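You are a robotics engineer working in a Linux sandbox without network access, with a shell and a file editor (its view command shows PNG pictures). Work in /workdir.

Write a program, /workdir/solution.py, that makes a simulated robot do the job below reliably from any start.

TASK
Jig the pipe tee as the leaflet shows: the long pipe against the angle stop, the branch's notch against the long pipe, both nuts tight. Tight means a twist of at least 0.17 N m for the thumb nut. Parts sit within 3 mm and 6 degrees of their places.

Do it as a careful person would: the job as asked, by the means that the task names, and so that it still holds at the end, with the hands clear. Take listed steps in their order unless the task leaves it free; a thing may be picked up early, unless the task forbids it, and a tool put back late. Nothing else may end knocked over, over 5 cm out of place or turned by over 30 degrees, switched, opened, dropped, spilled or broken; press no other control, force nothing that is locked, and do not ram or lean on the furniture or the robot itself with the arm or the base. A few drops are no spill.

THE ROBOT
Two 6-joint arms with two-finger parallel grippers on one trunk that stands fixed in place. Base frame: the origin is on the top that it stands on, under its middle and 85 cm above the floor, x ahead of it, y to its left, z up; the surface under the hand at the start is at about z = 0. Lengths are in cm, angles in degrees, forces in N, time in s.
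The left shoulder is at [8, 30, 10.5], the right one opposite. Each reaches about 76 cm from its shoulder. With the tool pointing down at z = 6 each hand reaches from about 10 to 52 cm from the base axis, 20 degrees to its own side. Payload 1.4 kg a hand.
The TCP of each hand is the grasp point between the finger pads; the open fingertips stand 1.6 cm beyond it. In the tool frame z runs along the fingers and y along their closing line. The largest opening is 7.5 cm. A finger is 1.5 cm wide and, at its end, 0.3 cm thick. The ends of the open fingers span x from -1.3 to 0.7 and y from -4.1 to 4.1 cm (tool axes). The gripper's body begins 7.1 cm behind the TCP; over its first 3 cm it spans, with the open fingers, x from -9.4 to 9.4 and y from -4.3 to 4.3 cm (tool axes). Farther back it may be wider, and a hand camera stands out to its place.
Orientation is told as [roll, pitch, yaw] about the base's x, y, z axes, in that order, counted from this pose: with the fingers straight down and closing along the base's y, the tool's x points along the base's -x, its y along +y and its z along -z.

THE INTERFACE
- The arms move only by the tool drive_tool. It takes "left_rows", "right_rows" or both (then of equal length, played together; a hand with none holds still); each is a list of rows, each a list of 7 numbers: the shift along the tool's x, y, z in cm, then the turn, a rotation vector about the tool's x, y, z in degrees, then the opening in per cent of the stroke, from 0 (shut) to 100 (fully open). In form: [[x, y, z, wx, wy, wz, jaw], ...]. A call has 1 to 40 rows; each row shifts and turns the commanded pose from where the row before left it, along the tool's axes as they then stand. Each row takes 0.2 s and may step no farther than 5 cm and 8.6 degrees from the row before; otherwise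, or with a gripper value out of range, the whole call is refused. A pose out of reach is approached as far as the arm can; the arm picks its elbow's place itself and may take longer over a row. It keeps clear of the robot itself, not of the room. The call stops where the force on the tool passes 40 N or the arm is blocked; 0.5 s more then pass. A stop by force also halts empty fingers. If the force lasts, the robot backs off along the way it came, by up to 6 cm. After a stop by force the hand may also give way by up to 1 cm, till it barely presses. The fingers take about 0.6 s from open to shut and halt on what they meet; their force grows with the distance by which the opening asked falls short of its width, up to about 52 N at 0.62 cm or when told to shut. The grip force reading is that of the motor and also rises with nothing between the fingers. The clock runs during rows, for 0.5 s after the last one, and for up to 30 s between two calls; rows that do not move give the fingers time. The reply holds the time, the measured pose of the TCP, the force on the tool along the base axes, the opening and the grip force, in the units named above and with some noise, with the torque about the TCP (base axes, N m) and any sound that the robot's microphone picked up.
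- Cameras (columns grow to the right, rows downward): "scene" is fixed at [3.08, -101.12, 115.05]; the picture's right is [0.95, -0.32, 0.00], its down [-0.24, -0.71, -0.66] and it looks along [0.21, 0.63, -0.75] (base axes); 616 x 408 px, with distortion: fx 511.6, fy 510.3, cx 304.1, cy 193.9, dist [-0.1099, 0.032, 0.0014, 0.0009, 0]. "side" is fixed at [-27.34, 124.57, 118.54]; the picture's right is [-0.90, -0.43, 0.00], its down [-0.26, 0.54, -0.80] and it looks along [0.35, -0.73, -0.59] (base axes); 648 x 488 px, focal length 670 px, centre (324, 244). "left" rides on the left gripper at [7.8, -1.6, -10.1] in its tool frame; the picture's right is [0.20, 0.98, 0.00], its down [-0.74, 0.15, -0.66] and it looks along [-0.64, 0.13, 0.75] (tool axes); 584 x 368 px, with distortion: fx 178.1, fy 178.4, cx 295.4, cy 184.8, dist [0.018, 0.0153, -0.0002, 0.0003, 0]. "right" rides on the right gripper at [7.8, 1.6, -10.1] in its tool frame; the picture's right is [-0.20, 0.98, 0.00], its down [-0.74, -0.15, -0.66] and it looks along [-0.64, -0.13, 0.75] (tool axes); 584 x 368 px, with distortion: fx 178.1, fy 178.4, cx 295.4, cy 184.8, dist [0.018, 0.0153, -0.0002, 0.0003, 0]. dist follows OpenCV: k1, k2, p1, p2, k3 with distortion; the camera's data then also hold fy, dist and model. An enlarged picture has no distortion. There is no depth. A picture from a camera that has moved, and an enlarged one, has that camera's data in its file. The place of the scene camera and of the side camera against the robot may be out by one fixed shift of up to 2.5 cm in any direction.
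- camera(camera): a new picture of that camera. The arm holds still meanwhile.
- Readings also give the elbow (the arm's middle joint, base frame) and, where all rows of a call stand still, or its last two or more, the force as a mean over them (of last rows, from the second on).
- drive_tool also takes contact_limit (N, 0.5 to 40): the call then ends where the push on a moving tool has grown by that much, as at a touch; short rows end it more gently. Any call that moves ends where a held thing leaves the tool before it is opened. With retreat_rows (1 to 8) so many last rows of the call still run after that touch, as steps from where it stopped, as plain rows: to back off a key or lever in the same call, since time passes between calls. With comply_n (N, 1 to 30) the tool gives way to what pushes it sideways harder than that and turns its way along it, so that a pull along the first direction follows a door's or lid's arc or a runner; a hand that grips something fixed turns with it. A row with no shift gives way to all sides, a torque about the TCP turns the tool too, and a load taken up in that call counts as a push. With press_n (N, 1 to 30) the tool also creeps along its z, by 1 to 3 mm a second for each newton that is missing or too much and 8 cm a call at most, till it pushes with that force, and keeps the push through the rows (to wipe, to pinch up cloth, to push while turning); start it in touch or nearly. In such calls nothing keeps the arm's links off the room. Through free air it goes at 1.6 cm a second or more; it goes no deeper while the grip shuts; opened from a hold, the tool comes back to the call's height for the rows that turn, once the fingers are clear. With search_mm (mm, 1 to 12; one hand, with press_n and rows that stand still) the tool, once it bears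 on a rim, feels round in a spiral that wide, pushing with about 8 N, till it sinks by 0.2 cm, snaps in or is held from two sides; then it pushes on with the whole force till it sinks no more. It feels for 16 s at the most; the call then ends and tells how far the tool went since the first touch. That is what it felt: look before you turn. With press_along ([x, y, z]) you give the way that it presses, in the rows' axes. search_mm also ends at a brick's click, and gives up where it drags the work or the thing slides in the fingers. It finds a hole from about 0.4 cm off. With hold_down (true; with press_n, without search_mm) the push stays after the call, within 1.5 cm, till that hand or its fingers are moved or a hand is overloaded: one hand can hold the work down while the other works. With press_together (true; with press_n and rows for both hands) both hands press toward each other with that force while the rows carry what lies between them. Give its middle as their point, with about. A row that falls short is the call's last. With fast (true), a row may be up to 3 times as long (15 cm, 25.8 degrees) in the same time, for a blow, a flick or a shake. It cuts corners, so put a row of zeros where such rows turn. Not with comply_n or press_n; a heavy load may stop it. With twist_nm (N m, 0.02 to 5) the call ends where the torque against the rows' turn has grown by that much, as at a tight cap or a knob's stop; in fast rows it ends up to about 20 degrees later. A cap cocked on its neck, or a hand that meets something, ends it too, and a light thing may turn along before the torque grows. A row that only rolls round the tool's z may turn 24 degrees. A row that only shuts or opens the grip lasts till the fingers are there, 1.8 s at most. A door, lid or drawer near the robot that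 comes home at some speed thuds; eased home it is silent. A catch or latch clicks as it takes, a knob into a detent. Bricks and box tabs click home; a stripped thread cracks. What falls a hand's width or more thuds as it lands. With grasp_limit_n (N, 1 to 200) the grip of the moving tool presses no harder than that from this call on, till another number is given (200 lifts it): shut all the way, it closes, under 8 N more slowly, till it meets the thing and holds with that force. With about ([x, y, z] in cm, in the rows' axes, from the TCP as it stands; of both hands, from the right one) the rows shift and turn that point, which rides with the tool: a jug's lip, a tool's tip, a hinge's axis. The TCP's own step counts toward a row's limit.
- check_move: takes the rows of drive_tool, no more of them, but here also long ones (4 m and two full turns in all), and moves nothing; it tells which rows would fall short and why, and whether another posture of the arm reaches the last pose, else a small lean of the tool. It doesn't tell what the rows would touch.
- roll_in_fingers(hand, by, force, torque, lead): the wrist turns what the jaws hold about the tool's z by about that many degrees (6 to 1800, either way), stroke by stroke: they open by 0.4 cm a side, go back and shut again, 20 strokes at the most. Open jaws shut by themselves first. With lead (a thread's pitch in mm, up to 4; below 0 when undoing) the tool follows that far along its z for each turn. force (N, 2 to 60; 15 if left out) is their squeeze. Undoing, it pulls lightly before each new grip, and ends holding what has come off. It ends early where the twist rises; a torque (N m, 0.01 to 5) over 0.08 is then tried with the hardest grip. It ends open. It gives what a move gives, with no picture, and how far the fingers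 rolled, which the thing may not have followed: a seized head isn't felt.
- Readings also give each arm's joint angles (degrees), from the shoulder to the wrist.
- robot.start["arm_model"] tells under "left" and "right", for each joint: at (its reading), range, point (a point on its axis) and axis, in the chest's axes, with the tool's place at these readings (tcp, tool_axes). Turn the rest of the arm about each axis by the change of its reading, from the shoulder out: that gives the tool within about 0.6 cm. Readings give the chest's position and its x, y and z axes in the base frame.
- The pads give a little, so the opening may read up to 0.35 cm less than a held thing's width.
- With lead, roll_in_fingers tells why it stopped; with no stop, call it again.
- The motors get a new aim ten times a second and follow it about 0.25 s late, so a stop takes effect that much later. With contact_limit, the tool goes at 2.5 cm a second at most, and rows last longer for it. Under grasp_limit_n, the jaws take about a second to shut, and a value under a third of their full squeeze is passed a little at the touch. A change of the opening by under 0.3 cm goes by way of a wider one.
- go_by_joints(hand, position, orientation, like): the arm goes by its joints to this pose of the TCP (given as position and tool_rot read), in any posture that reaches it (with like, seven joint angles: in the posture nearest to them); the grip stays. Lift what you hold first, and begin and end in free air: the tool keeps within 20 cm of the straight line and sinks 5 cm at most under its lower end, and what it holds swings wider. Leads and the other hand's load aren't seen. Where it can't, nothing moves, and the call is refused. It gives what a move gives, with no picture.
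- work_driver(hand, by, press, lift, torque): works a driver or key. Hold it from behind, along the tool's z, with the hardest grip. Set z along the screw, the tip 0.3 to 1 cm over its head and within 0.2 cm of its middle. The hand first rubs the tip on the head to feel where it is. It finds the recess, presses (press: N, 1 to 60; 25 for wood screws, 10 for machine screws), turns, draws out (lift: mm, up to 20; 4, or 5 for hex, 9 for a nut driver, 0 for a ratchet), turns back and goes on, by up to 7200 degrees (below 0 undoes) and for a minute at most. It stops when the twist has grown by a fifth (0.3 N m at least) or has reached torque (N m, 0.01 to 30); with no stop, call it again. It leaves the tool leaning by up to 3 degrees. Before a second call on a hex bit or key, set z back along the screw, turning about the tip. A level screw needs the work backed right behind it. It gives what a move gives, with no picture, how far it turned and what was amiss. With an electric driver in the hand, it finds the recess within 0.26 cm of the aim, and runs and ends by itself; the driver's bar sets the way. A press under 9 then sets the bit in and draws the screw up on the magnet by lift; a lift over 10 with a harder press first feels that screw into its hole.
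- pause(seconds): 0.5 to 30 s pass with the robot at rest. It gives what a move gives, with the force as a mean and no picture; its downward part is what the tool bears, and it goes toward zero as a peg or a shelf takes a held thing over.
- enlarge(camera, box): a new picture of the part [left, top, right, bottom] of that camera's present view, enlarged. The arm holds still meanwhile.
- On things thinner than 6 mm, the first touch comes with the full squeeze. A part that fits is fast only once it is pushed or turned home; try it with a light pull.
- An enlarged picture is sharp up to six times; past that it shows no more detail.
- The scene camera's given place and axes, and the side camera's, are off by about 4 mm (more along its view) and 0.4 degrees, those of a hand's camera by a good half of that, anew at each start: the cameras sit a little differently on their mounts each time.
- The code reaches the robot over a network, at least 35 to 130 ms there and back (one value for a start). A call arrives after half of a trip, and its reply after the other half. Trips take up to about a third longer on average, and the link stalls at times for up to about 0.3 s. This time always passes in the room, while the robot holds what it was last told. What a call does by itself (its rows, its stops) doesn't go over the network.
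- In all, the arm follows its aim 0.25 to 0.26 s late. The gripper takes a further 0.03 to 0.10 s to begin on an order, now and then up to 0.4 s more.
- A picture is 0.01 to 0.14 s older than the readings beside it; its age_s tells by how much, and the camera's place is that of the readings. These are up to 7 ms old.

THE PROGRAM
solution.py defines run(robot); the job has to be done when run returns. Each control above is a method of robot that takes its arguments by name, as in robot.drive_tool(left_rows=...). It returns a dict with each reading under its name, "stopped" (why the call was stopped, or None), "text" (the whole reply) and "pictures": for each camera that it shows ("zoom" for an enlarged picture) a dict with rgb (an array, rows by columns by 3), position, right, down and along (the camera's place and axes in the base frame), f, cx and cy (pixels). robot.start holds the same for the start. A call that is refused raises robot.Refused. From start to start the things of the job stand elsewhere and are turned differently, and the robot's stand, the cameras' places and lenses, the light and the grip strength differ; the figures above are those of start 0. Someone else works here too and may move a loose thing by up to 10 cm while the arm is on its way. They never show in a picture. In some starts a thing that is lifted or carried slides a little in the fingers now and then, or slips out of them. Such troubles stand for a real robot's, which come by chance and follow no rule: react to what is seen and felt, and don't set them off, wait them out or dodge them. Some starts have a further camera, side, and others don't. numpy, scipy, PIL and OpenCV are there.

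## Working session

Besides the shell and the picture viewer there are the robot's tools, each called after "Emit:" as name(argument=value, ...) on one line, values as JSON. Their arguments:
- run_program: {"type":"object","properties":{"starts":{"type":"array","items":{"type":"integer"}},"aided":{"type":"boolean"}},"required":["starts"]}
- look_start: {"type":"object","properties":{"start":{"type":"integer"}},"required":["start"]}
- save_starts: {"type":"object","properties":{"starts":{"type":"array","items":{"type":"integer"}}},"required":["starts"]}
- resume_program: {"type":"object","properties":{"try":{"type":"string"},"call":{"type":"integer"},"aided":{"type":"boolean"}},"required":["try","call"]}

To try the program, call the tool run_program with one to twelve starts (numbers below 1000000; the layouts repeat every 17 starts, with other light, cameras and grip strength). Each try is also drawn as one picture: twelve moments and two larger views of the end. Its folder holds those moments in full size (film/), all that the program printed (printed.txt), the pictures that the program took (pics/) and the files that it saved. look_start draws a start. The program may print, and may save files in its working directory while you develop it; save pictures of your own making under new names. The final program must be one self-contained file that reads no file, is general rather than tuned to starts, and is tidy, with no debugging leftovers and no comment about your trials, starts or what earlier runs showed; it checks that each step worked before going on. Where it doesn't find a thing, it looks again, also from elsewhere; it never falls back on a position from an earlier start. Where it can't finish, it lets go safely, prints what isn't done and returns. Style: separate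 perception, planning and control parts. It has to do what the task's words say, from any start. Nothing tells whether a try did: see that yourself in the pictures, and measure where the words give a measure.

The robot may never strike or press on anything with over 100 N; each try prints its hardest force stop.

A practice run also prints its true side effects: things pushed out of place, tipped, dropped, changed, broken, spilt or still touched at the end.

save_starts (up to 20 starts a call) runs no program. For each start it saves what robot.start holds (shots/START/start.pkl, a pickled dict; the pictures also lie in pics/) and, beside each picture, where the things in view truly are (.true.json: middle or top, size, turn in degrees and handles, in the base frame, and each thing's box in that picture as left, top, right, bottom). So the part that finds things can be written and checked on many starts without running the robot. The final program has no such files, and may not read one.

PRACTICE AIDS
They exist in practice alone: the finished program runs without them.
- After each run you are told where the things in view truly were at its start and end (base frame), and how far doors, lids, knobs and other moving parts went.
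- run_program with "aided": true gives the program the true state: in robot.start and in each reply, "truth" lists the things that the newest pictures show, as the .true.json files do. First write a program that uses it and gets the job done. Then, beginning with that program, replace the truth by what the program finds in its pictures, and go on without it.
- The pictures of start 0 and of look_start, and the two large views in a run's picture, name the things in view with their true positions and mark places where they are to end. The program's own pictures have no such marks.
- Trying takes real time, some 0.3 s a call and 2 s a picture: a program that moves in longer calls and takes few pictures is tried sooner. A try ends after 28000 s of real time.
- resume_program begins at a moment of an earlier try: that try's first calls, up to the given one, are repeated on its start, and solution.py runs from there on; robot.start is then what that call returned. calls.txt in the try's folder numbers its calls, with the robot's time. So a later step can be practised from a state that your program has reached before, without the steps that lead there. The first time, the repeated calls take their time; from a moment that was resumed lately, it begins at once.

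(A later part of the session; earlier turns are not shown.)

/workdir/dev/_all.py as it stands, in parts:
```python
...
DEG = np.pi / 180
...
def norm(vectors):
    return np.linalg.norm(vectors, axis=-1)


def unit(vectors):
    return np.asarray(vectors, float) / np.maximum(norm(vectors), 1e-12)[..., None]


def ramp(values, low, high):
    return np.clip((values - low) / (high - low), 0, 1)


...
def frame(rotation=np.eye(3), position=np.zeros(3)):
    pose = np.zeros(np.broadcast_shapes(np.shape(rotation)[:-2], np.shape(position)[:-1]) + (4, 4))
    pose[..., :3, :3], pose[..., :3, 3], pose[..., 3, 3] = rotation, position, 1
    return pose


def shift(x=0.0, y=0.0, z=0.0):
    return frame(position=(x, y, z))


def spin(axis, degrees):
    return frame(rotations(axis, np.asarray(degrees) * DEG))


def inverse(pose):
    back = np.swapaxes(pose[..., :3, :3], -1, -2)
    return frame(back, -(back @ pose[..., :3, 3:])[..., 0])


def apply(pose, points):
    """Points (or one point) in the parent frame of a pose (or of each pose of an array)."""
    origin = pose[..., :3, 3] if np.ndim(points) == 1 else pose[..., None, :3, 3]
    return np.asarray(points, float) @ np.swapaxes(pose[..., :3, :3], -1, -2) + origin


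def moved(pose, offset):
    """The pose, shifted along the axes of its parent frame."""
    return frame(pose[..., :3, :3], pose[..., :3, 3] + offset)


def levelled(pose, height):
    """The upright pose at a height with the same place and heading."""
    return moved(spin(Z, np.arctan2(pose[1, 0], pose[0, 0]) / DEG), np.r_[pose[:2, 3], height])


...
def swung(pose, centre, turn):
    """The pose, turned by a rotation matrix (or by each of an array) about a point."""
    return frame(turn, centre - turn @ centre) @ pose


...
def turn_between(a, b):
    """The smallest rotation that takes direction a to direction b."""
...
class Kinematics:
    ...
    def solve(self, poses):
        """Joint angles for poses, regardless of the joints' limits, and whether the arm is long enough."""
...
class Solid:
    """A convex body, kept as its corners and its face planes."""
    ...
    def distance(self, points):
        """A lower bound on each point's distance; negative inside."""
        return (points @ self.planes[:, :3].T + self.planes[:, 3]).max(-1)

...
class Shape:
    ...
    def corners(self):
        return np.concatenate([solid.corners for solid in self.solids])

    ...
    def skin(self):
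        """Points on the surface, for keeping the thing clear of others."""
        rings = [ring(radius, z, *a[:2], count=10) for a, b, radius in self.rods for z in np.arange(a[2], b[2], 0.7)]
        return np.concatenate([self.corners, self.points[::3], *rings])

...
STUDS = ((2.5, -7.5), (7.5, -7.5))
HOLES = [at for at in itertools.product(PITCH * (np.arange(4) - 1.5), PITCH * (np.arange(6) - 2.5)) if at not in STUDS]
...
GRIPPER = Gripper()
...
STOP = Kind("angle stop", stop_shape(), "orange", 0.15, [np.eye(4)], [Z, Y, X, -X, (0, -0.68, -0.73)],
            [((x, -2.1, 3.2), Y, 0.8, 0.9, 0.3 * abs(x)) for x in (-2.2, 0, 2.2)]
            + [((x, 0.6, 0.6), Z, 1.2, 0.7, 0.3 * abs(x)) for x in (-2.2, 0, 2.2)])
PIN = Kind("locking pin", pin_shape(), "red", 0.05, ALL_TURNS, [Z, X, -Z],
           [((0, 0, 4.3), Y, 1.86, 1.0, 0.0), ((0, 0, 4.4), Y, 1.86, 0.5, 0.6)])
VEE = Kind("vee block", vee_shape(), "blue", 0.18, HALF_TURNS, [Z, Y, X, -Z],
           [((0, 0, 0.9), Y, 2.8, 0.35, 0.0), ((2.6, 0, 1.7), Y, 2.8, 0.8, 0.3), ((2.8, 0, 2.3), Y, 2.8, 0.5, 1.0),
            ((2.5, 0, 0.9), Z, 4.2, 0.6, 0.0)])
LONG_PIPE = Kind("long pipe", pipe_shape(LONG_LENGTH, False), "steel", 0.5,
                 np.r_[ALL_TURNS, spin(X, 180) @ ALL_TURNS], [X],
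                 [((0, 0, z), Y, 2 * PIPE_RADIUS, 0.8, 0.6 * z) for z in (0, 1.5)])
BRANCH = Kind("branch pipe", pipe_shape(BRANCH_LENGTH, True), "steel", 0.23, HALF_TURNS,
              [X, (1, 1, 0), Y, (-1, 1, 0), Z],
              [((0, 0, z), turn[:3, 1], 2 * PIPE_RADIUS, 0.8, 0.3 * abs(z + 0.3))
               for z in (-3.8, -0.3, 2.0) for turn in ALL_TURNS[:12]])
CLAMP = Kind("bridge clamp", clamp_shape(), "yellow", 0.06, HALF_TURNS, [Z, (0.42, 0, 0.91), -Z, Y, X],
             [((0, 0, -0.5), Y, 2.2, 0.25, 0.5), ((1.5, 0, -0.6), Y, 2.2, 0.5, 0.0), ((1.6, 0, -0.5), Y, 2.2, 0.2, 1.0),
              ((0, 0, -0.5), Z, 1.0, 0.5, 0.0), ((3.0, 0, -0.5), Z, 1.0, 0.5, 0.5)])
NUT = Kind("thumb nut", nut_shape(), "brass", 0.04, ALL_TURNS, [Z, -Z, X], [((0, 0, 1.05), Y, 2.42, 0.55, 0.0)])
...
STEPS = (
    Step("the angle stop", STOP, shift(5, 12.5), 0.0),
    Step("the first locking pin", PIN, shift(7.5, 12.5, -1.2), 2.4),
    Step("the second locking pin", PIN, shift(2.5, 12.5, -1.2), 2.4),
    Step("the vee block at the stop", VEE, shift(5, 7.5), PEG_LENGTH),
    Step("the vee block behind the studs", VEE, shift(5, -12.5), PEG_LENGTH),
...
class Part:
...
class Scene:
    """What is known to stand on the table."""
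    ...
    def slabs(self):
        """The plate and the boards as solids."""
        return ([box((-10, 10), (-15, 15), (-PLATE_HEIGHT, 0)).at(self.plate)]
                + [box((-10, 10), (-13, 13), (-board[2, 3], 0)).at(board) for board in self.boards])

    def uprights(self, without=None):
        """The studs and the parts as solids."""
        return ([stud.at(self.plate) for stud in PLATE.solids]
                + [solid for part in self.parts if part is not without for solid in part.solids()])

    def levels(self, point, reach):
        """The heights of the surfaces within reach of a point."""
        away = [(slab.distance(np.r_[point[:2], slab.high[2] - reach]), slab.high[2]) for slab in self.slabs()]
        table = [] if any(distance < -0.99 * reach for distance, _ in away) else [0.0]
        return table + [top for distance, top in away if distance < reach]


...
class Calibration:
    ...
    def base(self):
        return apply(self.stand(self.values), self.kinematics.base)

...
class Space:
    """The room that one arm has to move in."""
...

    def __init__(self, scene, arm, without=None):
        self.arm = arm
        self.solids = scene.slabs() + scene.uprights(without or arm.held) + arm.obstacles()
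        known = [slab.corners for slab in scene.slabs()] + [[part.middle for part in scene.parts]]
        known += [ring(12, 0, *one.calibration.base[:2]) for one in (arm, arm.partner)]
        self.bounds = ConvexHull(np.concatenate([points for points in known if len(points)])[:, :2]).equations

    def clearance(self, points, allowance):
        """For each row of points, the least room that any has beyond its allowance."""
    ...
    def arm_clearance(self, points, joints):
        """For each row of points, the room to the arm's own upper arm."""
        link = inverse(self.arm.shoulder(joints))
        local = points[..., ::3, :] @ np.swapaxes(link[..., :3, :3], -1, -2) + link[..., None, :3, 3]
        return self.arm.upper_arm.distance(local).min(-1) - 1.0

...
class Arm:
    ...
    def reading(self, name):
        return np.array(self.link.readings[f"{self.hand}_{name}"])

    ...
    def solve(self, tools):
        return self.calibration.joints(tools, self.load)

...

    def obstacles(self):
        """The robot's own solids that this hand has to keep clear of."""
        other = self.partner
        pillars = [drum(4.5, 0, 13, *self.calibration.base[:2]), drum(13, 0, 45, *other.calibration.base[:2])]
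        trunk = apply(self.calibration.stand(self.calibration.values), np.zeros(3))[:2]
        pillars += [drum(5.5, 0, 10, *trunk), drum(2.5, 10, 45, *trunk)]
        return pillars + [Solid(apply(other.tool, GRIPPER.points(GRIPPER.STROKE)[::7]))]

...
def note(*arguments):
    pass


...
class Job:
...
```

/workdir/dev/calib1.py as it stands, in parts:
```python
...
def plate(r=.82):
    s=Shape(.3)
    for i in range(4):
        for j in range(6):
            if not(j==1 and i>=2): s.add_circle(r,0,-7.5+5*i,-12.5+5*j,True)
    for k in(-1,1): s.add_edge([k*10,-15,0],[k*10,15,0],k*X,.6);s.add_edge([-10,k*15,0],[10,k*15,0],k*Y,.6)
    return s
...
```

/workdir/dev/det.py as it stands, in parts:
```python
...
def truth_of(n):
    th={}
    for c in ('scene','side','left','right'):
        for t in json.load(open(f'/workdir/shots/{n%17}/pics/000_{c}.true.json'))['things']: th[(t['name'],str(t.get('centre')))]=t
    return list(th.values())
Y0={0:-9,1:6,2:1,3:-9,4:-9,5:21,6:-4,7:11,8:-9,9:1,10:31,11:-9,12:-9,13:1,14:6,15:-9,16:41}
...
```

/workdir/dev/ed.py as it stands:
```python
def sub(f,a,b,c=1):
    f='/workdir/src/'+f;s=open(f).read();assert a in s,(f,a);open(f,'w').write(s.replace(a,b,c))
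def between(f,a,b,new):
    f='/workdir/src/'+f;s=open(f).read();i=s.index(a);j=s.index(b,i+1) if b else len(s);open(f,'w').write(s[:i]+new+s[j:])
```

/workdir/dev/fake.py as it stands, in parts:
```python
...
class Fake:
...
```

```bash
cd /workdir && python - <<'E'
import sys;sys.path[:0]=['dev']
from ed import *
sub('c_parts.py','''((1.6, 0, -0.5), Y, 2.2, 0.2, 1.0),
              ((0, 0, -0.5), Z, 1.0, 0.5, 0.0), ((3.0, 0, -0.5), Z, 1.0, 0.5, 0.5)])''','''((1.6, 0, -0.5), Y, 2.2, 0.2, 1.0),
              ((0, 0, -0.3), Y, 2.2, 0.12, 2.0), ((0, 0, -0.5), Z, 1.0, 0.5, 0.0), ((3.0, 0, -0.5), Z, 1.0, 0.5, 0.5)])''')
sub('c_parts.py','''    def levels(self, point, reach):''','''    def settled(self, part):
        """A part's pose without the small errors that would have it float or sink, if it lies flat on something."""
        for rest in np.concatenate([frame(rest[:3, :3]) @ part.kind.symmetries for rest in part.kind.rests]):
            up = part.pose[:3, :3] @ rest[2, :3]
            if up[2] > np.cos(5 * DEG) and len(part.kind.symmetries) <= 2:
                pose = swung(part.pose, part.middle, turn_between(up, Z))
                break
        else:
            pose = part.pose
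        feet = [min(apply(pose, solid.corners)[:, 2].min() for solid in solids)
                for solids in (part.kind.shape.solids, part.kind.shape.painted)]
        error = min((foot - level for foot in feet for level in self.levels(part.middle, 3.0)), key=abs)
        return moved(pose, -error * Z) if abs(error) < 0.5 else pose

    def levels(self, point, reach):''')
sub('g_planning.py','''    def __init__(self, scene, arm, without=None):
        self.arm = arm
        self.solids = scene.slabs() + scene.uprights(without or arm.held) + arm.obstacles()''','''    def __init__(self, scene, arm, without=None):
        self.arm = arm
        self.solids = scene.slabs() + scene.uprights(without or arm.held) + arm.obstacles(not without)''')
sub('i_control.py','''    def obstacles(self):
        """The robot's own solids that this hand has to keep clear of."""''','''    def obstacles(self, with_hand):
        """The robot's own solids that this hand has to keep clear of."""''')
sub('i_control.py','''pillars + [Solid(apply(other.tool, GRIPPER.points(GRIPPER.STROKE)[::7]))]''','''pillars + with_hand * [Solid(apply(other.tool, GRIPPER.points(GRIPPER.STROKE)[::7]))]''')
E
cat > src/h_routes.py <<'E'


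def approach_line(tools):
    """The way along which open fingers leave a grasp: as nearly upward as their closing line allows."""
    closing = tools[..., :3, 1]
    return np.where(np.abs(closing[..., 2:]) < 0.7, unit(Z - closing * closing[..., 2:]), -tools[..., :3, 2])


class Spot:
    """A pose at which a part is taken up or put down, with a cost for each arm, each twin of the pose and each grasp.

    The costs tell at first only how well the arms reach; the room for the hand is checked where a route needs it.
    """

    SPARES = np.array([2.2, 1.4, 0.8, 0.5])  # by how much the fingers may open beyond the part's width
    SPARE_COSTS = {"take": np.array([0, 0.3, 1.0, 3.0]), "seat": np.array([0, 0, 0.1, 0.4])}

    def __init__(self, spaces, kind, pose, grasps, rise=3.0, use="take"):
        self.spaces, self.kind, self.rise, self.use = spaces, kind, rise, use
        self.poses, self.widths = pose @ kind.symmetries, grasps[1]
        self.tools = self.poses[:, None] @ grasps[0]
        self.costs = np.array([self.reach_costs(space.arm) for space in spaces])
        self.openings = np.zeros(self.costs.shape)
        self.least = self.costs.min(1)

    def reach_costs(self, arm):
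        camera_height = self.tools[..., 2, :3] @ arm.mount[:3, 3]
        tried = (self.tools[..., 2, 2] < 0.05) & (camera_height > 1.0)
        tools = self.tools[tried]
        joints, margins = arm.solve(tools)
        margins[margins > 3] = np.minimum(margins[margins > 3], arm.solve(moved(tools[margins > 3], self.rise * Z))[1])
        tilt, stretch = np.arccos(-tools[:, 2, 2]), norm(tools[:, :2, 3] - arm.calibration.base[:2])
        costs = np.full(tried.shape, np.inf)
        costs[tried] = np.where(margins > 3, (tilt / 0.9) ** 2 + 1.2 * ramp(margins, 12, 3) + ramp(stretch, 42, 62)
                                + 1.5 * ramp(camera_height[tried], 8, 1) + 2 * tools[:, 2, 1] ** 2, np.inf)
        return costs

    def entry(self, arm, grasp):
        return arm, np.argmin(self.costs[arm, :, grasp]), grasp

    def check(self, arm, grasp):
        """Add the cost of tight room to a grasp and those next to it; tells whether that had been done before."""
        if self.openings[self.entry(arm, grasp)]:
            return True
        near = np.abs(np.arange(len(self.widths)) - grasp) < 6
        twins, grasps = np.nonzero(np.isfinite(self.costs[arm]) & (self.openings[arm] == 0) & near)
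        space, tools = self.spaces[arm], self.tools[twins, grasps]
        ways = approach_line(tools)
        poses = np.stack([tools, moved(tools, 1.2 * ways), moved(tools, 3 * ways)], 1)
        room, joints = np.zeros((len(tools), len(self.SPARES))), space.arm.solve(tools)[0]
        for i, spare in enumerate(self.SPARES):
            left = room.max(1) < 0.7
            points = GRIPPER.points(np.minimum(self.widths[grasps[left]] + spare, GRIPPER.STROKE))
            if left.any():
                points = points[:, None] @ np.swapaxes(poses[left, :, :3, :3], -1, -2) + poses[left, :, None, :3, 3]
                room[left, i] = np.minimum(space.clearance(points, GRIPPER.allowance).min(1),
                                           space.arm_clearance(points[:, 0], joints[left]))
        costs = np.where(room > 0.1, 2.0 * ramp(room, 0.7, 0.1) ** 2 + self.SPARE_COSTS[self.use], np.inf)
        self.costs[arm, twins, grasps] += costs.min(1)
        self.openings[arm, twins, grasps] = self.widths[grasps] + self.SPARES[costs.argmin(1)]
        self.least = self.costs.min(1)
        return False


class Stance:
    """How an arm holds a part at a spot: the part's pose, the grasp, its width and the fingers' opening around it."""

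    def __init__(self, spot, arm, grasp):
        entry = spot.entry(arm, grasp)
        self.arm, self.use, self.rise = spot.spaces[arm].arm, spot.use, spot.rise
        self.pose, self.opening, self.width = spot.poses[entry[1]], spot.openings[entry], spot.widths[grasp]
        self.grasp = inverse(self.pose) @ spot.tools[entry[1:]]


def staging_poses(scene, part, rests, count):
    """Poses on the plate at which a part stands clear of holes and of other things."""
    random, kind = np.random.default_rng(0), part.kind
    others = scene.uprights(part)
    holes = np.array(HOLES + list(STUDS))
    poses = []
    for rest in rests:
        places = random.uniform((-9, -14, 0), (9, 14, 0), (4000, 3))
        local = moved(spin(Z, random.uniform(0, 360, len(places))), places) @ rest
        lowest = apply(rest, kind.shape.corners)[:, 2] < 0.05
        feet = apply(local, kind.shape.corners[lowest])[..., :2]
        firm = np.all(np.abs(feet) < (9.7, 14.7), (1, 2)) & (norm(feet[:, :, None] - holes).min((1, 2)) > 1.15)
        tried = scene.plate @ local[firm][:8 * count]
        room = np.min([solid.distance(apply(tried, kind.shape.skin[::3])).min(1) for solid in others], 0)
        poses += list(tried[room > 1.5][:count])
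    return poses


def cheapest_route(sources, stages, seat, grasp_costs, most_legs):
    """The cheapest chain of (spot, arm, grasp), two for each carry, from one of the sources to the seat."""
    LEG = 3.0
    while True:
        first = np.array([spot.least for spot in sources])
        between = np.array([spot.least for spot in stages]).reshape((-1,) + seat.least.shape)
        onward = [seat.least + grasp_costs]  # for each way of holding the part: the cost of the rest of the way
        resting = [None]
        for _ in range(most_legs - 1 if stages else 0):
            resting.append((between + onward[-1]).min((1, 2)) + LEG)
            onward.append((between + resting[-1][:, None, None]).min(0) + grasp_costs)
        totals = first + np.array(onward)[:, None]
        legs, source, *hold = np.unravel_index(np.argmin(totals), totals.shape)
        if not np.isfinite(totals.min()):
            return np.inf, []
        route = [(sources[source], *hold)]
        for leg in range(legs, 0, -1):
            stage = np.argmin(between[:, hold[0], hold[1]] + resting[leg])
            route.append((stages[stage], *hold))
            hold = np.unravel_index(np.argmin(between[stage] + onward[leg - 1]), seat.least.shape)
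            route.append((stages[stage], *hold))
        route.append((seat, *hold))
        if all([spot.check(arm, grasp) for spot, arm, grasp in route]):
            return totals.min(), route


def plan_carry(arms, scene, part, step):
    """The cost of getting a part to its seat, and the stances at both ends of the first carry on that way."""
    kind, holder = part.kind, next((arm for arm in arms if arm.held is part), None)
    spaces = [Space(scene, arm, part) for arm in arms]
    grasps = kind.grasps
    if holder:
        actual = (inverse(holder.hold), holder.reading("opening"), 0.0)
        grasps = [np.concatenate([column, [value]]) for column, value in zip(grasps, actual)]
    source = Spot(spaces, kind, scene.settled(part), grasps)
    if holder:
        source.costs[:], source.openings[:] = np.inf, GRIPPER.STROKE
        source.costs[arms.index(holder), 0, -1] = 0.0
        source.least = source.costs.min(1)
    seat = Spot(spaces, kind, scene.plate @ step.seat, grasps, step.entry + 2.0, "seat")
    if holder:
        seat.costs[1 - arms.index(holder):][:1, :, -1] = np.inf
    cost, route = cheapest_route([source], [], seat, grasps[2], 1)
    stages = []
    for enough, rests, count in ((6.0, kind.rests[:1], 60), (14.0, kind.rests[1:], 40), (np.inf, kind.rests, 150)):
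        if cost >= enough and kind.colour != "steel":
            stages += [Spot(spaces, kind, pose, grasps) for pose in staging_poses(scene, part, rests, count)]
            cost, route = cheapest_route([source], stages, seat, grasps[2], 3)
    note("route", kind, cost, [(spot.spaces[arm].arm.hand, spot.costs[spot.entry(arm, grasp)].round(1)) for spot, arm, grasp in route])
    return cost, [Stance(*entry) for entry in route[:2]]
E
cat > dev/plan.py <<'E'
"""offline test of the route planner on true layouts"""
from fake import *
from det import truth_of,Y0
import _all
def build(n):
    job=Job(Fake(n));sc=job.scene=Scene(shift(32.5,Y0[n%17],3));seen=set()
    for t in truth_of(n):
        nm=t['name'];c=np.array(t.get('centre',[0,0,0]));
        if 'yaw' not in t: continue
        R=spin(Z,t['yaw'])
        if nm=='tooling board': sc.boards.append(moved(R@spin(Z,90),[c[0],c[1],2.1]))
        if nm=='pipe board': sc.boards.append(moved(R@spin(Z,90),[c[0],c[1],1.55]))
        k={'vee block':VEE,'angle stop':STOP,'locking pin':PIN,'thumb nut':NUT,'bridge clamp':CLAMP,'long pipe':LONG_PIPE,'notched branch pipe':BRANCH}.get(nm)
        if not k: continue
        if k in(LONG_PIPE,BRANCH): R=spin(Z,t['yaw']+90)@spin(Y,90);c[2]=3.25
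        elif k is CLAMP: R=R@(spin(X,90) if t['tilt']==90 else spin(Y,t['tilt']))
        elif t['tilt']==90: R=R@spin(X,90)
        sc.parts.append(Part(k,moved(R,c-apply(R,k.middle))))
    if len(sc.boards)<2:
        p=[p for p in sc.parts if p.kind is LONG_PIPE][0];sc.boards.append(moved(levelled(p.pose@spin(Y,-90),1.55),[1,-5,0]))
    return job
if __name__=='__main__':
  for n in map(int,sys.argv[1:]):
    job=build(n);sc=job.scene;arms=[a for a in job.arms if norm(a.kinematics.base-sc.plate[:3,3])<62];out=[];T0=time.time()
    for step in STEPS:
        o=''
        for leg in range(4):
            t0=time.time()
            c=[p for p in sc.parts if p.kind is step.kind and not p.step]
            if not c: o+='missing';break
            if leg==0: part=min(c,key=lambda p:norm(p.middle-sc.plate[:3,3]))
            cost,st=plan_carry(arms,sc,part,step)
            if not st: o+='NONE';part.pose=sc.plate@step.seat;part.step=step;break
            tl=[np.degrees(np.arccos(-(s.pose@s.grasp)[2,2])) for s in st]
            o+=f"{st[0].arm.hand[0].upper()}{cost:.1f}[{tl[0]:.0f},{tl[1]:.0f}]"
            part.pose=st[1].pose
            if st[1].use=='seat': part.step=step;break
        out.append(step.kind.name.split()[0][:3]+':'+o)
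    print(n,' '.join(out),'%.0fs'%(time.time()-T0),flush=True)
E
python dev/plan.py 0 1 2 3 4 5 6 7 8
```

```text
0 ang:L0.1[8,8] loc:L0.3[15,15] loc:L0.4[15,15] vee:L4.3[23,23] vee:L5.1[0,0]R2.0[0,0] vee:L1.2[15,15] lon:R0.2[0,15] bra:R0.7[0,0] bri:R1.1[15,15] thu:R1.8[15,15] thu:R2.2[23,23] 3s
1 ang:L0.0[0,0] loc:L0.0[0,0] loc:L0.0[0,0] vee:L3.4[0,0] vee:L2.4[15,15] vee:L0.3[8,8] lon:R0.7[8,17] bra:R1.1[15,15] bri:R8.3[0,0]R1.6[15,15] thu:L0.8[15,15] thu:L1.8[15,15] 2s
2 ang:L0.0[0,0] loc:L0.1[8,8] loc:L0.2[15,15] vee:L3.4[0,0] vee:L2.5[30,30] vee:L0.3[8,8] lon:R0.3[8,17] bra:R0.7[7,7] bri:R1.0[10,15] thu:L1.5[23,23] thu:L2.2[30,30] 2s
3 ang:L0.7[8,8] loc:L0.3[8,8] loc:L0.4[15,15] vee:L4.3[23,23] vee:R5.0[38,38] vee:L0.4[8,8] lon:R0.2[0,15] bra:R0.7[0,0] bri:R1.1[15,15] thu:R1.0[15,15] thu:L4.9[38,38] 2s
4 ang:L1.6[15,15] loc:L0.3[8,8] loc:L0.4[15,15] vee:L4.7[23,23] vee:L5.1[0,0]R2.0[0,0] vee:L0.5[8,8] lon:R0.2[0,15] bra:R0.7[0,0] bri:R1.0[10,15] thu:L4.5[38,38] thu:L5.3[38,38] 3s
5 ang:L3.0[0,0]L0.0[0,0] loc:L0.0[0,0] loc:L0.0[0,0] vee:L3.4[0,0] vee:L2.0[8,8] vee:L0.3[8,8] lon:L0.3[8,17] bra:L3.6[30,30] bri:L1.2[2,23] thu:L0.1[8,8] thu:L0.2[15,15] 2s
6 ang:L0.0[8,8] loc:L0.1[8,8] loc:L0.3[8,8] vee:L3.9[0,0] vee:L2.4[30,30] vee:L16.9[0,0]R9.0[30,60]L3.6[52,38] lon:R0.2[0,15] bra:R0.7[7,7] bri:R1.0[10,15] thu:L3.0[30,30] thu:L3.8[30,30] 7s
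7 ang:L3.0[0,0]L0.0[0,0] loc:L0.0[0,0] loc:L0.0[0,0] vee:L3.4[0,0] vee:L2.1[15,15] vee:L0.3[8,8] lon:R1.1[15,21] bra:R2.2[15,15] bri:R2.9[15,23] thu:L0.8[15,15] thu:L0.8[15,15] 3s
8 ang:L0.1[8,8] loc:L0.3[8,8] loc:L0.4[15,15] vee:L4.3[23,23] vee:L6.0[0,0]R2.0[0,0] vee:NONE lon:R0.2[0,15] bra:R0.7[0,0] bri:R1.0[10,15] thu:R2.4[23,23] thu:R1.3[15,15] 10s
```

```bash
cd /workdir && python dev/plan.py 9 10 11 12 13 14 15 16; python - <<'E'
import sys;sys.path[:0]=['dev']
from det import *
for n in (6,8,12):
    for t in truth_of(n):
        if t['name'] in('vee block','tooling board','locking pin') or n==12 and t['name'] in ('bridge clamp','pipe board'): print(n,{k:v for k,v in t.items() if k!='box'})
E
```

```text
9 ang:L4.3[15,15]L0.0[0,0] loc:L0.1[8,8] loc:L0.2[15,15] vee:L3.4[0,0] vee:L3.6[30,30] vee:L1.0[0,0] lon:R0.3[8,17] bra:R0.7[7,7] bri:R3.1[10,15] thu:L1.8[30,30] thu:L2.2[30,30] 4s
10 ang:L3.0[8,8]L0.0[0,0] loc:L0.1[8,8] loc:L0.0[0,0] vee:L4.3[23,23] vee:L2.5[15,15] vee:L2.5[15,15] lon:L0.2[0,15] bra:L0.7[7,7] bri:L2.6[32,8] thu:L0.0[8,8] thu:L0.3[8,8] 1s
11 ang:L1.6[8,8] loc:L0.3[8,8] loc:L0.4[15,15] vee:L4.3[23,23] vee:R5.7[45,45] vee:L0.4[8,8] lon:R0.2[0,15] bra:R0.7[0,0] bri:NONE thu:R2.1[30,30] thu:R2.3[23,23] 8s
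12 ang:L0.1[8,8] loc:L0.3[8,8] loc:L0.4[15,15] vee:L4.3[23,23] vee:R5.7[45,45] vee:L0.5[8,8] lon:R0.2[0,15] bra:R0.7[0,0] bri:NONE thu:R1.4[15,15] thu:R3.2[38,38] 9s
13 ang:L0.0[0,0] loc:L0.1[8,8] loc:L0.2[15,15] vee:L3.4[0,0] vee:L2.6[30,30] vee:L1.0[0,0] lon:R0.3[8,17] bra:R0.7[7,7] bri:R1.1[15,15] thu:L1.8[30,30] thu:L2.2[30,30] 2s
14 ang:L0.7[0,0] loc:L0.0[0,0] loc:L0.2[15,15] vee:L3.4[0,0] vee:L2.4[15,15] vee:L0.3[8,8] lon:R0.7[8,17] bra:R1.2[15,15] bri:R8.3[0,0]R1.6[15,15] thu:L0.8[15,15] thu:L1.8[15,15] 3s
15 ang:L5.3[23,23]L0.5[8,8] loc:L0.3[8,8] loc:L0.4[15,15] vee:L4.3[23,23] vee:L5.1[0,0]R2.0[0,0] vee:L0.4[8,8] lon:R0.2[0,15] bra:R0.7[0,0] bri:R1.3[8,15] thu:R2.1[30,30] thu:L4.9[38,38] 3s
16 ang:L3.6[15,15]L0.0[8,8] loc:L0.5[8,8] loc:L0.8[8,8] vee:L4.8[23,23] vee:L2.4[15,15] vee:NONE lon:L0.2[0,15] bra:L0.7[0,0] bri:L1.0[8,8] thu:L0.1[8,8] thu:L0.1[8,8] 5s
6 {'name': 'vee block', 'centre': [41.0, 31.0, 3.0], 'size': [7.4, 2.8, 4.2], 'yaw': -90.0, 'tilt': 0, 'foot_top_z': [0.9, 5.1]}
6 {'name': 'vee block', 'centre': [35.0, 31.0, 3.0], 'size': [7.4, 2.8, 4.2], 'yaw': -90.0, 'tilt': 0, 'foot_top_z': [0.9, 5.1]}
6 {'name': 'vee block', 'centre': [27.5, 42.3, 1.4], 'size': [7.4, 2.8, 4.2], 'yaw': 176.0, 'tilt': 90, 'foot_top_z': [0.0, 2.8]}
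6 {'name': 'locking pin', 'centre': [41.0, 20.5, 3.2], 'size': [2.2, 2.2, 5.6], 'yaw': -90.0, 'tilt': 0, 'foot_top_z': [0.4, 6.0]}
6 {'name': 'locking pin', 'centre': [36.8, 38.2, 2.8], 'size': [2.2, 2.2, 5.6], 'yaw': 179.0, 'tilt': 0, 'foot_top_z': [0.0, 5.6]}
6 {'name': 'tooling board', 'centre': [32.5, 26.5, 1.1], 'size': [20.0, 26.0, 2.1], 'yaw': -90.0, 'tilt': 0, 'foot_top_z': [0.0, 2.1]}
8 {'name': 'vee block', 'centre': [37.7, 36.4, 1.4], 'size': [7.4, 2.8, 4.2], 'yaw': 172.0, 'tilt': 90, 'foot_top_z': [0.0, 2.8]}
8 {'name': 'vee block', 'centre': [35.0, 26.0, 3.0], 'size': [7.4, 2.8, 4.2], 'yaw': -90.0, 'tilt': 0, 'foot_top_z': [0.9, 5.1]}
8 {'name': 'vee block', 'centre': [27.2, 33.6, 2.1], 'size': [7.4, 2.8, 4.2], 'yaw': -177.0, 'tilt': 0, 'foot_top_z': [0.0, 4.2]}
8 {'name': 'locking pin', 'centre': [34.3, 10.2, 2.8], 'size': [2.2, 2.2, 5.6], 'yaw': 8.0, 'tilt': 0, 'foot_top_z': [0.0, 5.6]}
8 {'name': 'locking pin', 'centre': [19.3, 9.3, 2.8], 'size': [2.2, 2.2, 5.6], 'yaw': -154.0, 'tilt': 0, 'foot_top_z': [0.0, 5.6]}
8 {'name': 'tooling board', 'centre': [32.5, 21.5, 1.1], 'size': [20.0, 26.0, 2.1], 'yaw': -90.0, 'tilt': 0, 'foot_top_z': [0.0, 2.1]}
12 {'name': 'vee block', 'centre': [36.0, 26.5, 3.0], 'size': [7.4, 2.8, 4.2], 'yaw': -94.0, 'tilt': 0, 'foot_top_z': [0.9, 5.1]}
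12 {'name': 'vee block', 'centre': [30.0, 26.9, 3.0], 'size': [7.4, 2.8, 4.2], 'yaw': -94.0, 'tilt': 0, 'foot_top_z': [0.9, 5.1]}
12 {'name': 'vee block', 'centre': [20.9, 10.1, 2.1], 'size': [7.4, 2.8, 4.2], 'yaw': 158.0, 'tilt': 0, 'foot_top_z': [0.0, 4.2]}
12 {'name': 'locking pin', 'centre': [36.3, 9.5, 2.8], 'size': [2.2, 2.2, 5.6], 'yaw': -87.0, 'tilt': 0, 'foot_top_z': [0.0, 5.6]}
12 {'name': 'locking pin', 'centre': [25.8, 11.3, 2.8], 'size': [2.2, 2.2, 5.6], 'yaw': 76.0, 'tilt': 0, 'foot_top_z': [0.0, 5.6]}
12 {'name': 'bridge clamp', 'centre': [32.8, -26.5, 1.1], 'size': [7.4, 2.2, 2.1], 'yaw': -17.0, 'tilt': 90, 'foot_top_z': [0.0, 2.2]}
12 {'name': 'tooling board', 'centre': [27.2, 22.6, 1.1], 'size': [20.0, 26.0, 2.1], 'yaw': -94.0, 'tilt': 0, 'foot_top_z': [0.0, 2.1]}
12 {'name': 'pipe board', 'centre': [28.9, -39.6, 1.2], 'size': [20.0, 26.0, 2.3], 'yaw': -106.0, 'tilt': 0, 'foot_top_z': [0.0, 2.3]}
```

```bash
cd /workdir && sed -i 's/moved(R@spin(Z,90),/moved(R,/g; s/levelled(p.pose@spin(Y,-90),1.55)/levelled(p.pose@spin(Y,-90)@spin(Z,90),1.55)/' dev/plan.py && (python dev/plan.py 0 1 2 3 4 5 6 7 8 & python dev/plan.py 9 10 11 12 13 14 15 16 > /tmp/p2; wait; cat /tmp/p2)
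```

```text
0 ang:L0.1[8,8] loc:L0.3[15,15] loc:L0.4[15,15] vee:L4.3[23,23] vee:L5.1[0,0]R2.0[0,0] vee:L1.3[15,15] lon:R0.2[0,15] bra:R0.7[0,0] bri:R1.1[15,15] thu:R1.8[15,15] thu:R2.2[23,23] 4s
1 ang:L0.0[0,0] loc:L0.0[0,0] loc:L0.0[0,0] vee:L3.4[0,0] vee:L2.4[15,15] vee:L0.3[8,8] lon:R0.7[8,17] bra:R1.1[15,15] bri:R8.3[0,0]R1.6[15,15] thu:L0.8[15,15] thu:L1.8[15,15] 3s
2 ang:L0.0[0,0] loc:L0.1[8,8] loc:L0.2[15,15] vee:L3.4[0,0] vee:L2.5[30,30] vee:L0.3[8,8] lon:R0.3[8,17] bra:R0.7[7,7] bri:R1.0[10,15] thu:L1.8[30,30] thu:L2.2[30,30] 3s
3 ang:L0.7[8,8] loc:L0.3[8,8] loc:L0.4[15,15] vee:L4.3[23,23] vee:R5.0[38,38] vee:L0.4[8,8] lon:R0.2[0,15] bra:R0.7[0,0] bri:R1.1[15,15] thu:R1.0[15,15] thu:L4.9[38,38] 3s
4 ang:L1.6[15,15] loc:L0.3[8,8] loc:L0.4[15,15] vee:L4.7[23,23] vee:L5.1[0,0]R2.0[0,0] vee:L0.5[8,8] lon:R0.2[0,15] bra:R0.7[0,0] bri:R1.0[10,15] thu:L4.5[38,38] thu:L5.3[38,38] 5s
5 ang:L3.0[0,0]L0.0[0,0] loc:L0.0[0,0] loc:L0.0[0,0] vee:L3.4[0,0] vee:L2.0[8,8] vee:L0.3[8,8] lon:L0.3[8,17] bra:L3.6[30,30] bri:L1.2[2,23] thu:L0.1[8,8] thu:L0.2[15,15] 3s
6 ang:L0.0[8,8] loc:L0.1[8,8] loc:L0.3[8,8] vee:L3.9[0,0] vee:L2.4[30,30] vee:L9.8[45,45]R3.2[60,30] lon:R0.2[0,15] bra:R0.7[7,7] bri:R1.0[10,15] thu:L3.0[30,30] thu:L3.8[30,30] 5s
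7 ang:L3.0[0,0]L0.0[0,0] loc:L0.0[0,0] loc:L0.0[0,0] vee:L3.4[0,0] vee:L2.1[15,15] vee:L0.3[8,8] lon:R1.1[15,21] bra:R2.2[15,15] bri:R1.7[15,23] thu:L0.8[15,15] thu:L0.8[15,15] 3s
8 ang:L0.1[8,8] loc:L0.3[8,8] loc:L0.4[15,15] vee:L4.3[23,23] vee:L6.0[0,0]R2.0[0,0] vee:L11.0[15,75]R5.7[38,52]R0.1[0,0] lon:R0.2[0,15] bra:R0.7[0,0] bri:R1.0[10,15] thu:R2.4[23,23] thu:R1.3[15,15] 7s
9 ang:L4.3[15,15]L0.0[0,0] loc:L0.1[8,8] loc:L0.2[15,15] vee:L3.4[0,0] vee:L3.6[23,23] vee:L0.3[8,8] lon:R0.3[8,17] bra:R0.7[7,7] bri:R5.3[32,8]R1.1[15,15] thu:L1.8[30,30] thu:L2.2[30,30] 5s
10 ang:L3.0[8,8]L0.0[0,0] loc:L0.1[8,8] loc:L0.0[0,0] vee:L4.3[23,23] vee:L2.5[15,15] vee:L2.5[15,15] lon:L0.2[0,15] bra:L0.7[7,7] bri:L2.6[32,8] thu:L0.0[8,8] thu:L0.3[8,8] 2s
11 ang:L1.6[8,8] loc:L0.3[8,8] loc:L0.4[15,15] vee:L4.3[23,23] vee:R5.7[45,45] vee:L0.4[8,8] lon:R0.2[0,15] bra:R0.7[0,0] bri:R6.6[30,30] thu:R2.1[30,30] thu:R2.3[23,23] 2s
12 ang:L0.1[8,8] loc:L0.3[8,8] loc:L0.4[15,15] vee:L4.3[23,23] vee:R5.7[45,45] vee:L0.5[8,8] lon:R0.2[0,15] bra:R0.7[0,0] bri:R12.9[15,75]R2.8[60,30] thu:R1.4[15,15] thu:R3.2[38,38] 4s
13 ang:L0.0[0,0] loc:L0.1[8,8] loc:L0.2[15,15] vee:L3.4[0,0] vee:L2.6[30,30] vee:L1.0[0,0] lon:R0.3[8,17] bra:R0.7[7,7] bri:R1.5[15,15] thu:L1.8[30,30] thu:L2.2[30,30] 3s
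14 ang:L0.7[0,0] loc:L0.0[0,0] loc:L0.2[15,15] vee:L3.4[0,0] vee:L2.4[15,15] vee:L0.3[8,8] lon:R0.7[8,17] bra:R1.2[15,15] bri:R8.3[0,0]R1.6[15,15] thu:L0.8[15,15] thu:L1.8[15,15] 3s
15 ang:L5.3[23,23]L0.5[8,8] loc:L0.3[8,8] loc:L0.4[15,15] vee:L4.3[23,23] vee:L5.1[0,0]R2.0[0,0] vee:L0.4[8,8] lon:R0.2[0,15] bra:R0.7[0,0] bri:R1.3[8,15] thu:R2.1[30,30] thu:L4.9[38,38] 4s
16 ang:L3.6[15,15]L0.0[8,8] loc:L0.5[8,8] loc:L0.8[8,8] vee:L4.8[23,23] vee:L2.4[15,15] vee:NONE lon:L0.2[0,15] bra:L0.7[0,0] bri:L7.7[0,0]L1.0[8,8] thu:L0.1[8,8] thu:L0.1[8,8] 7s
```

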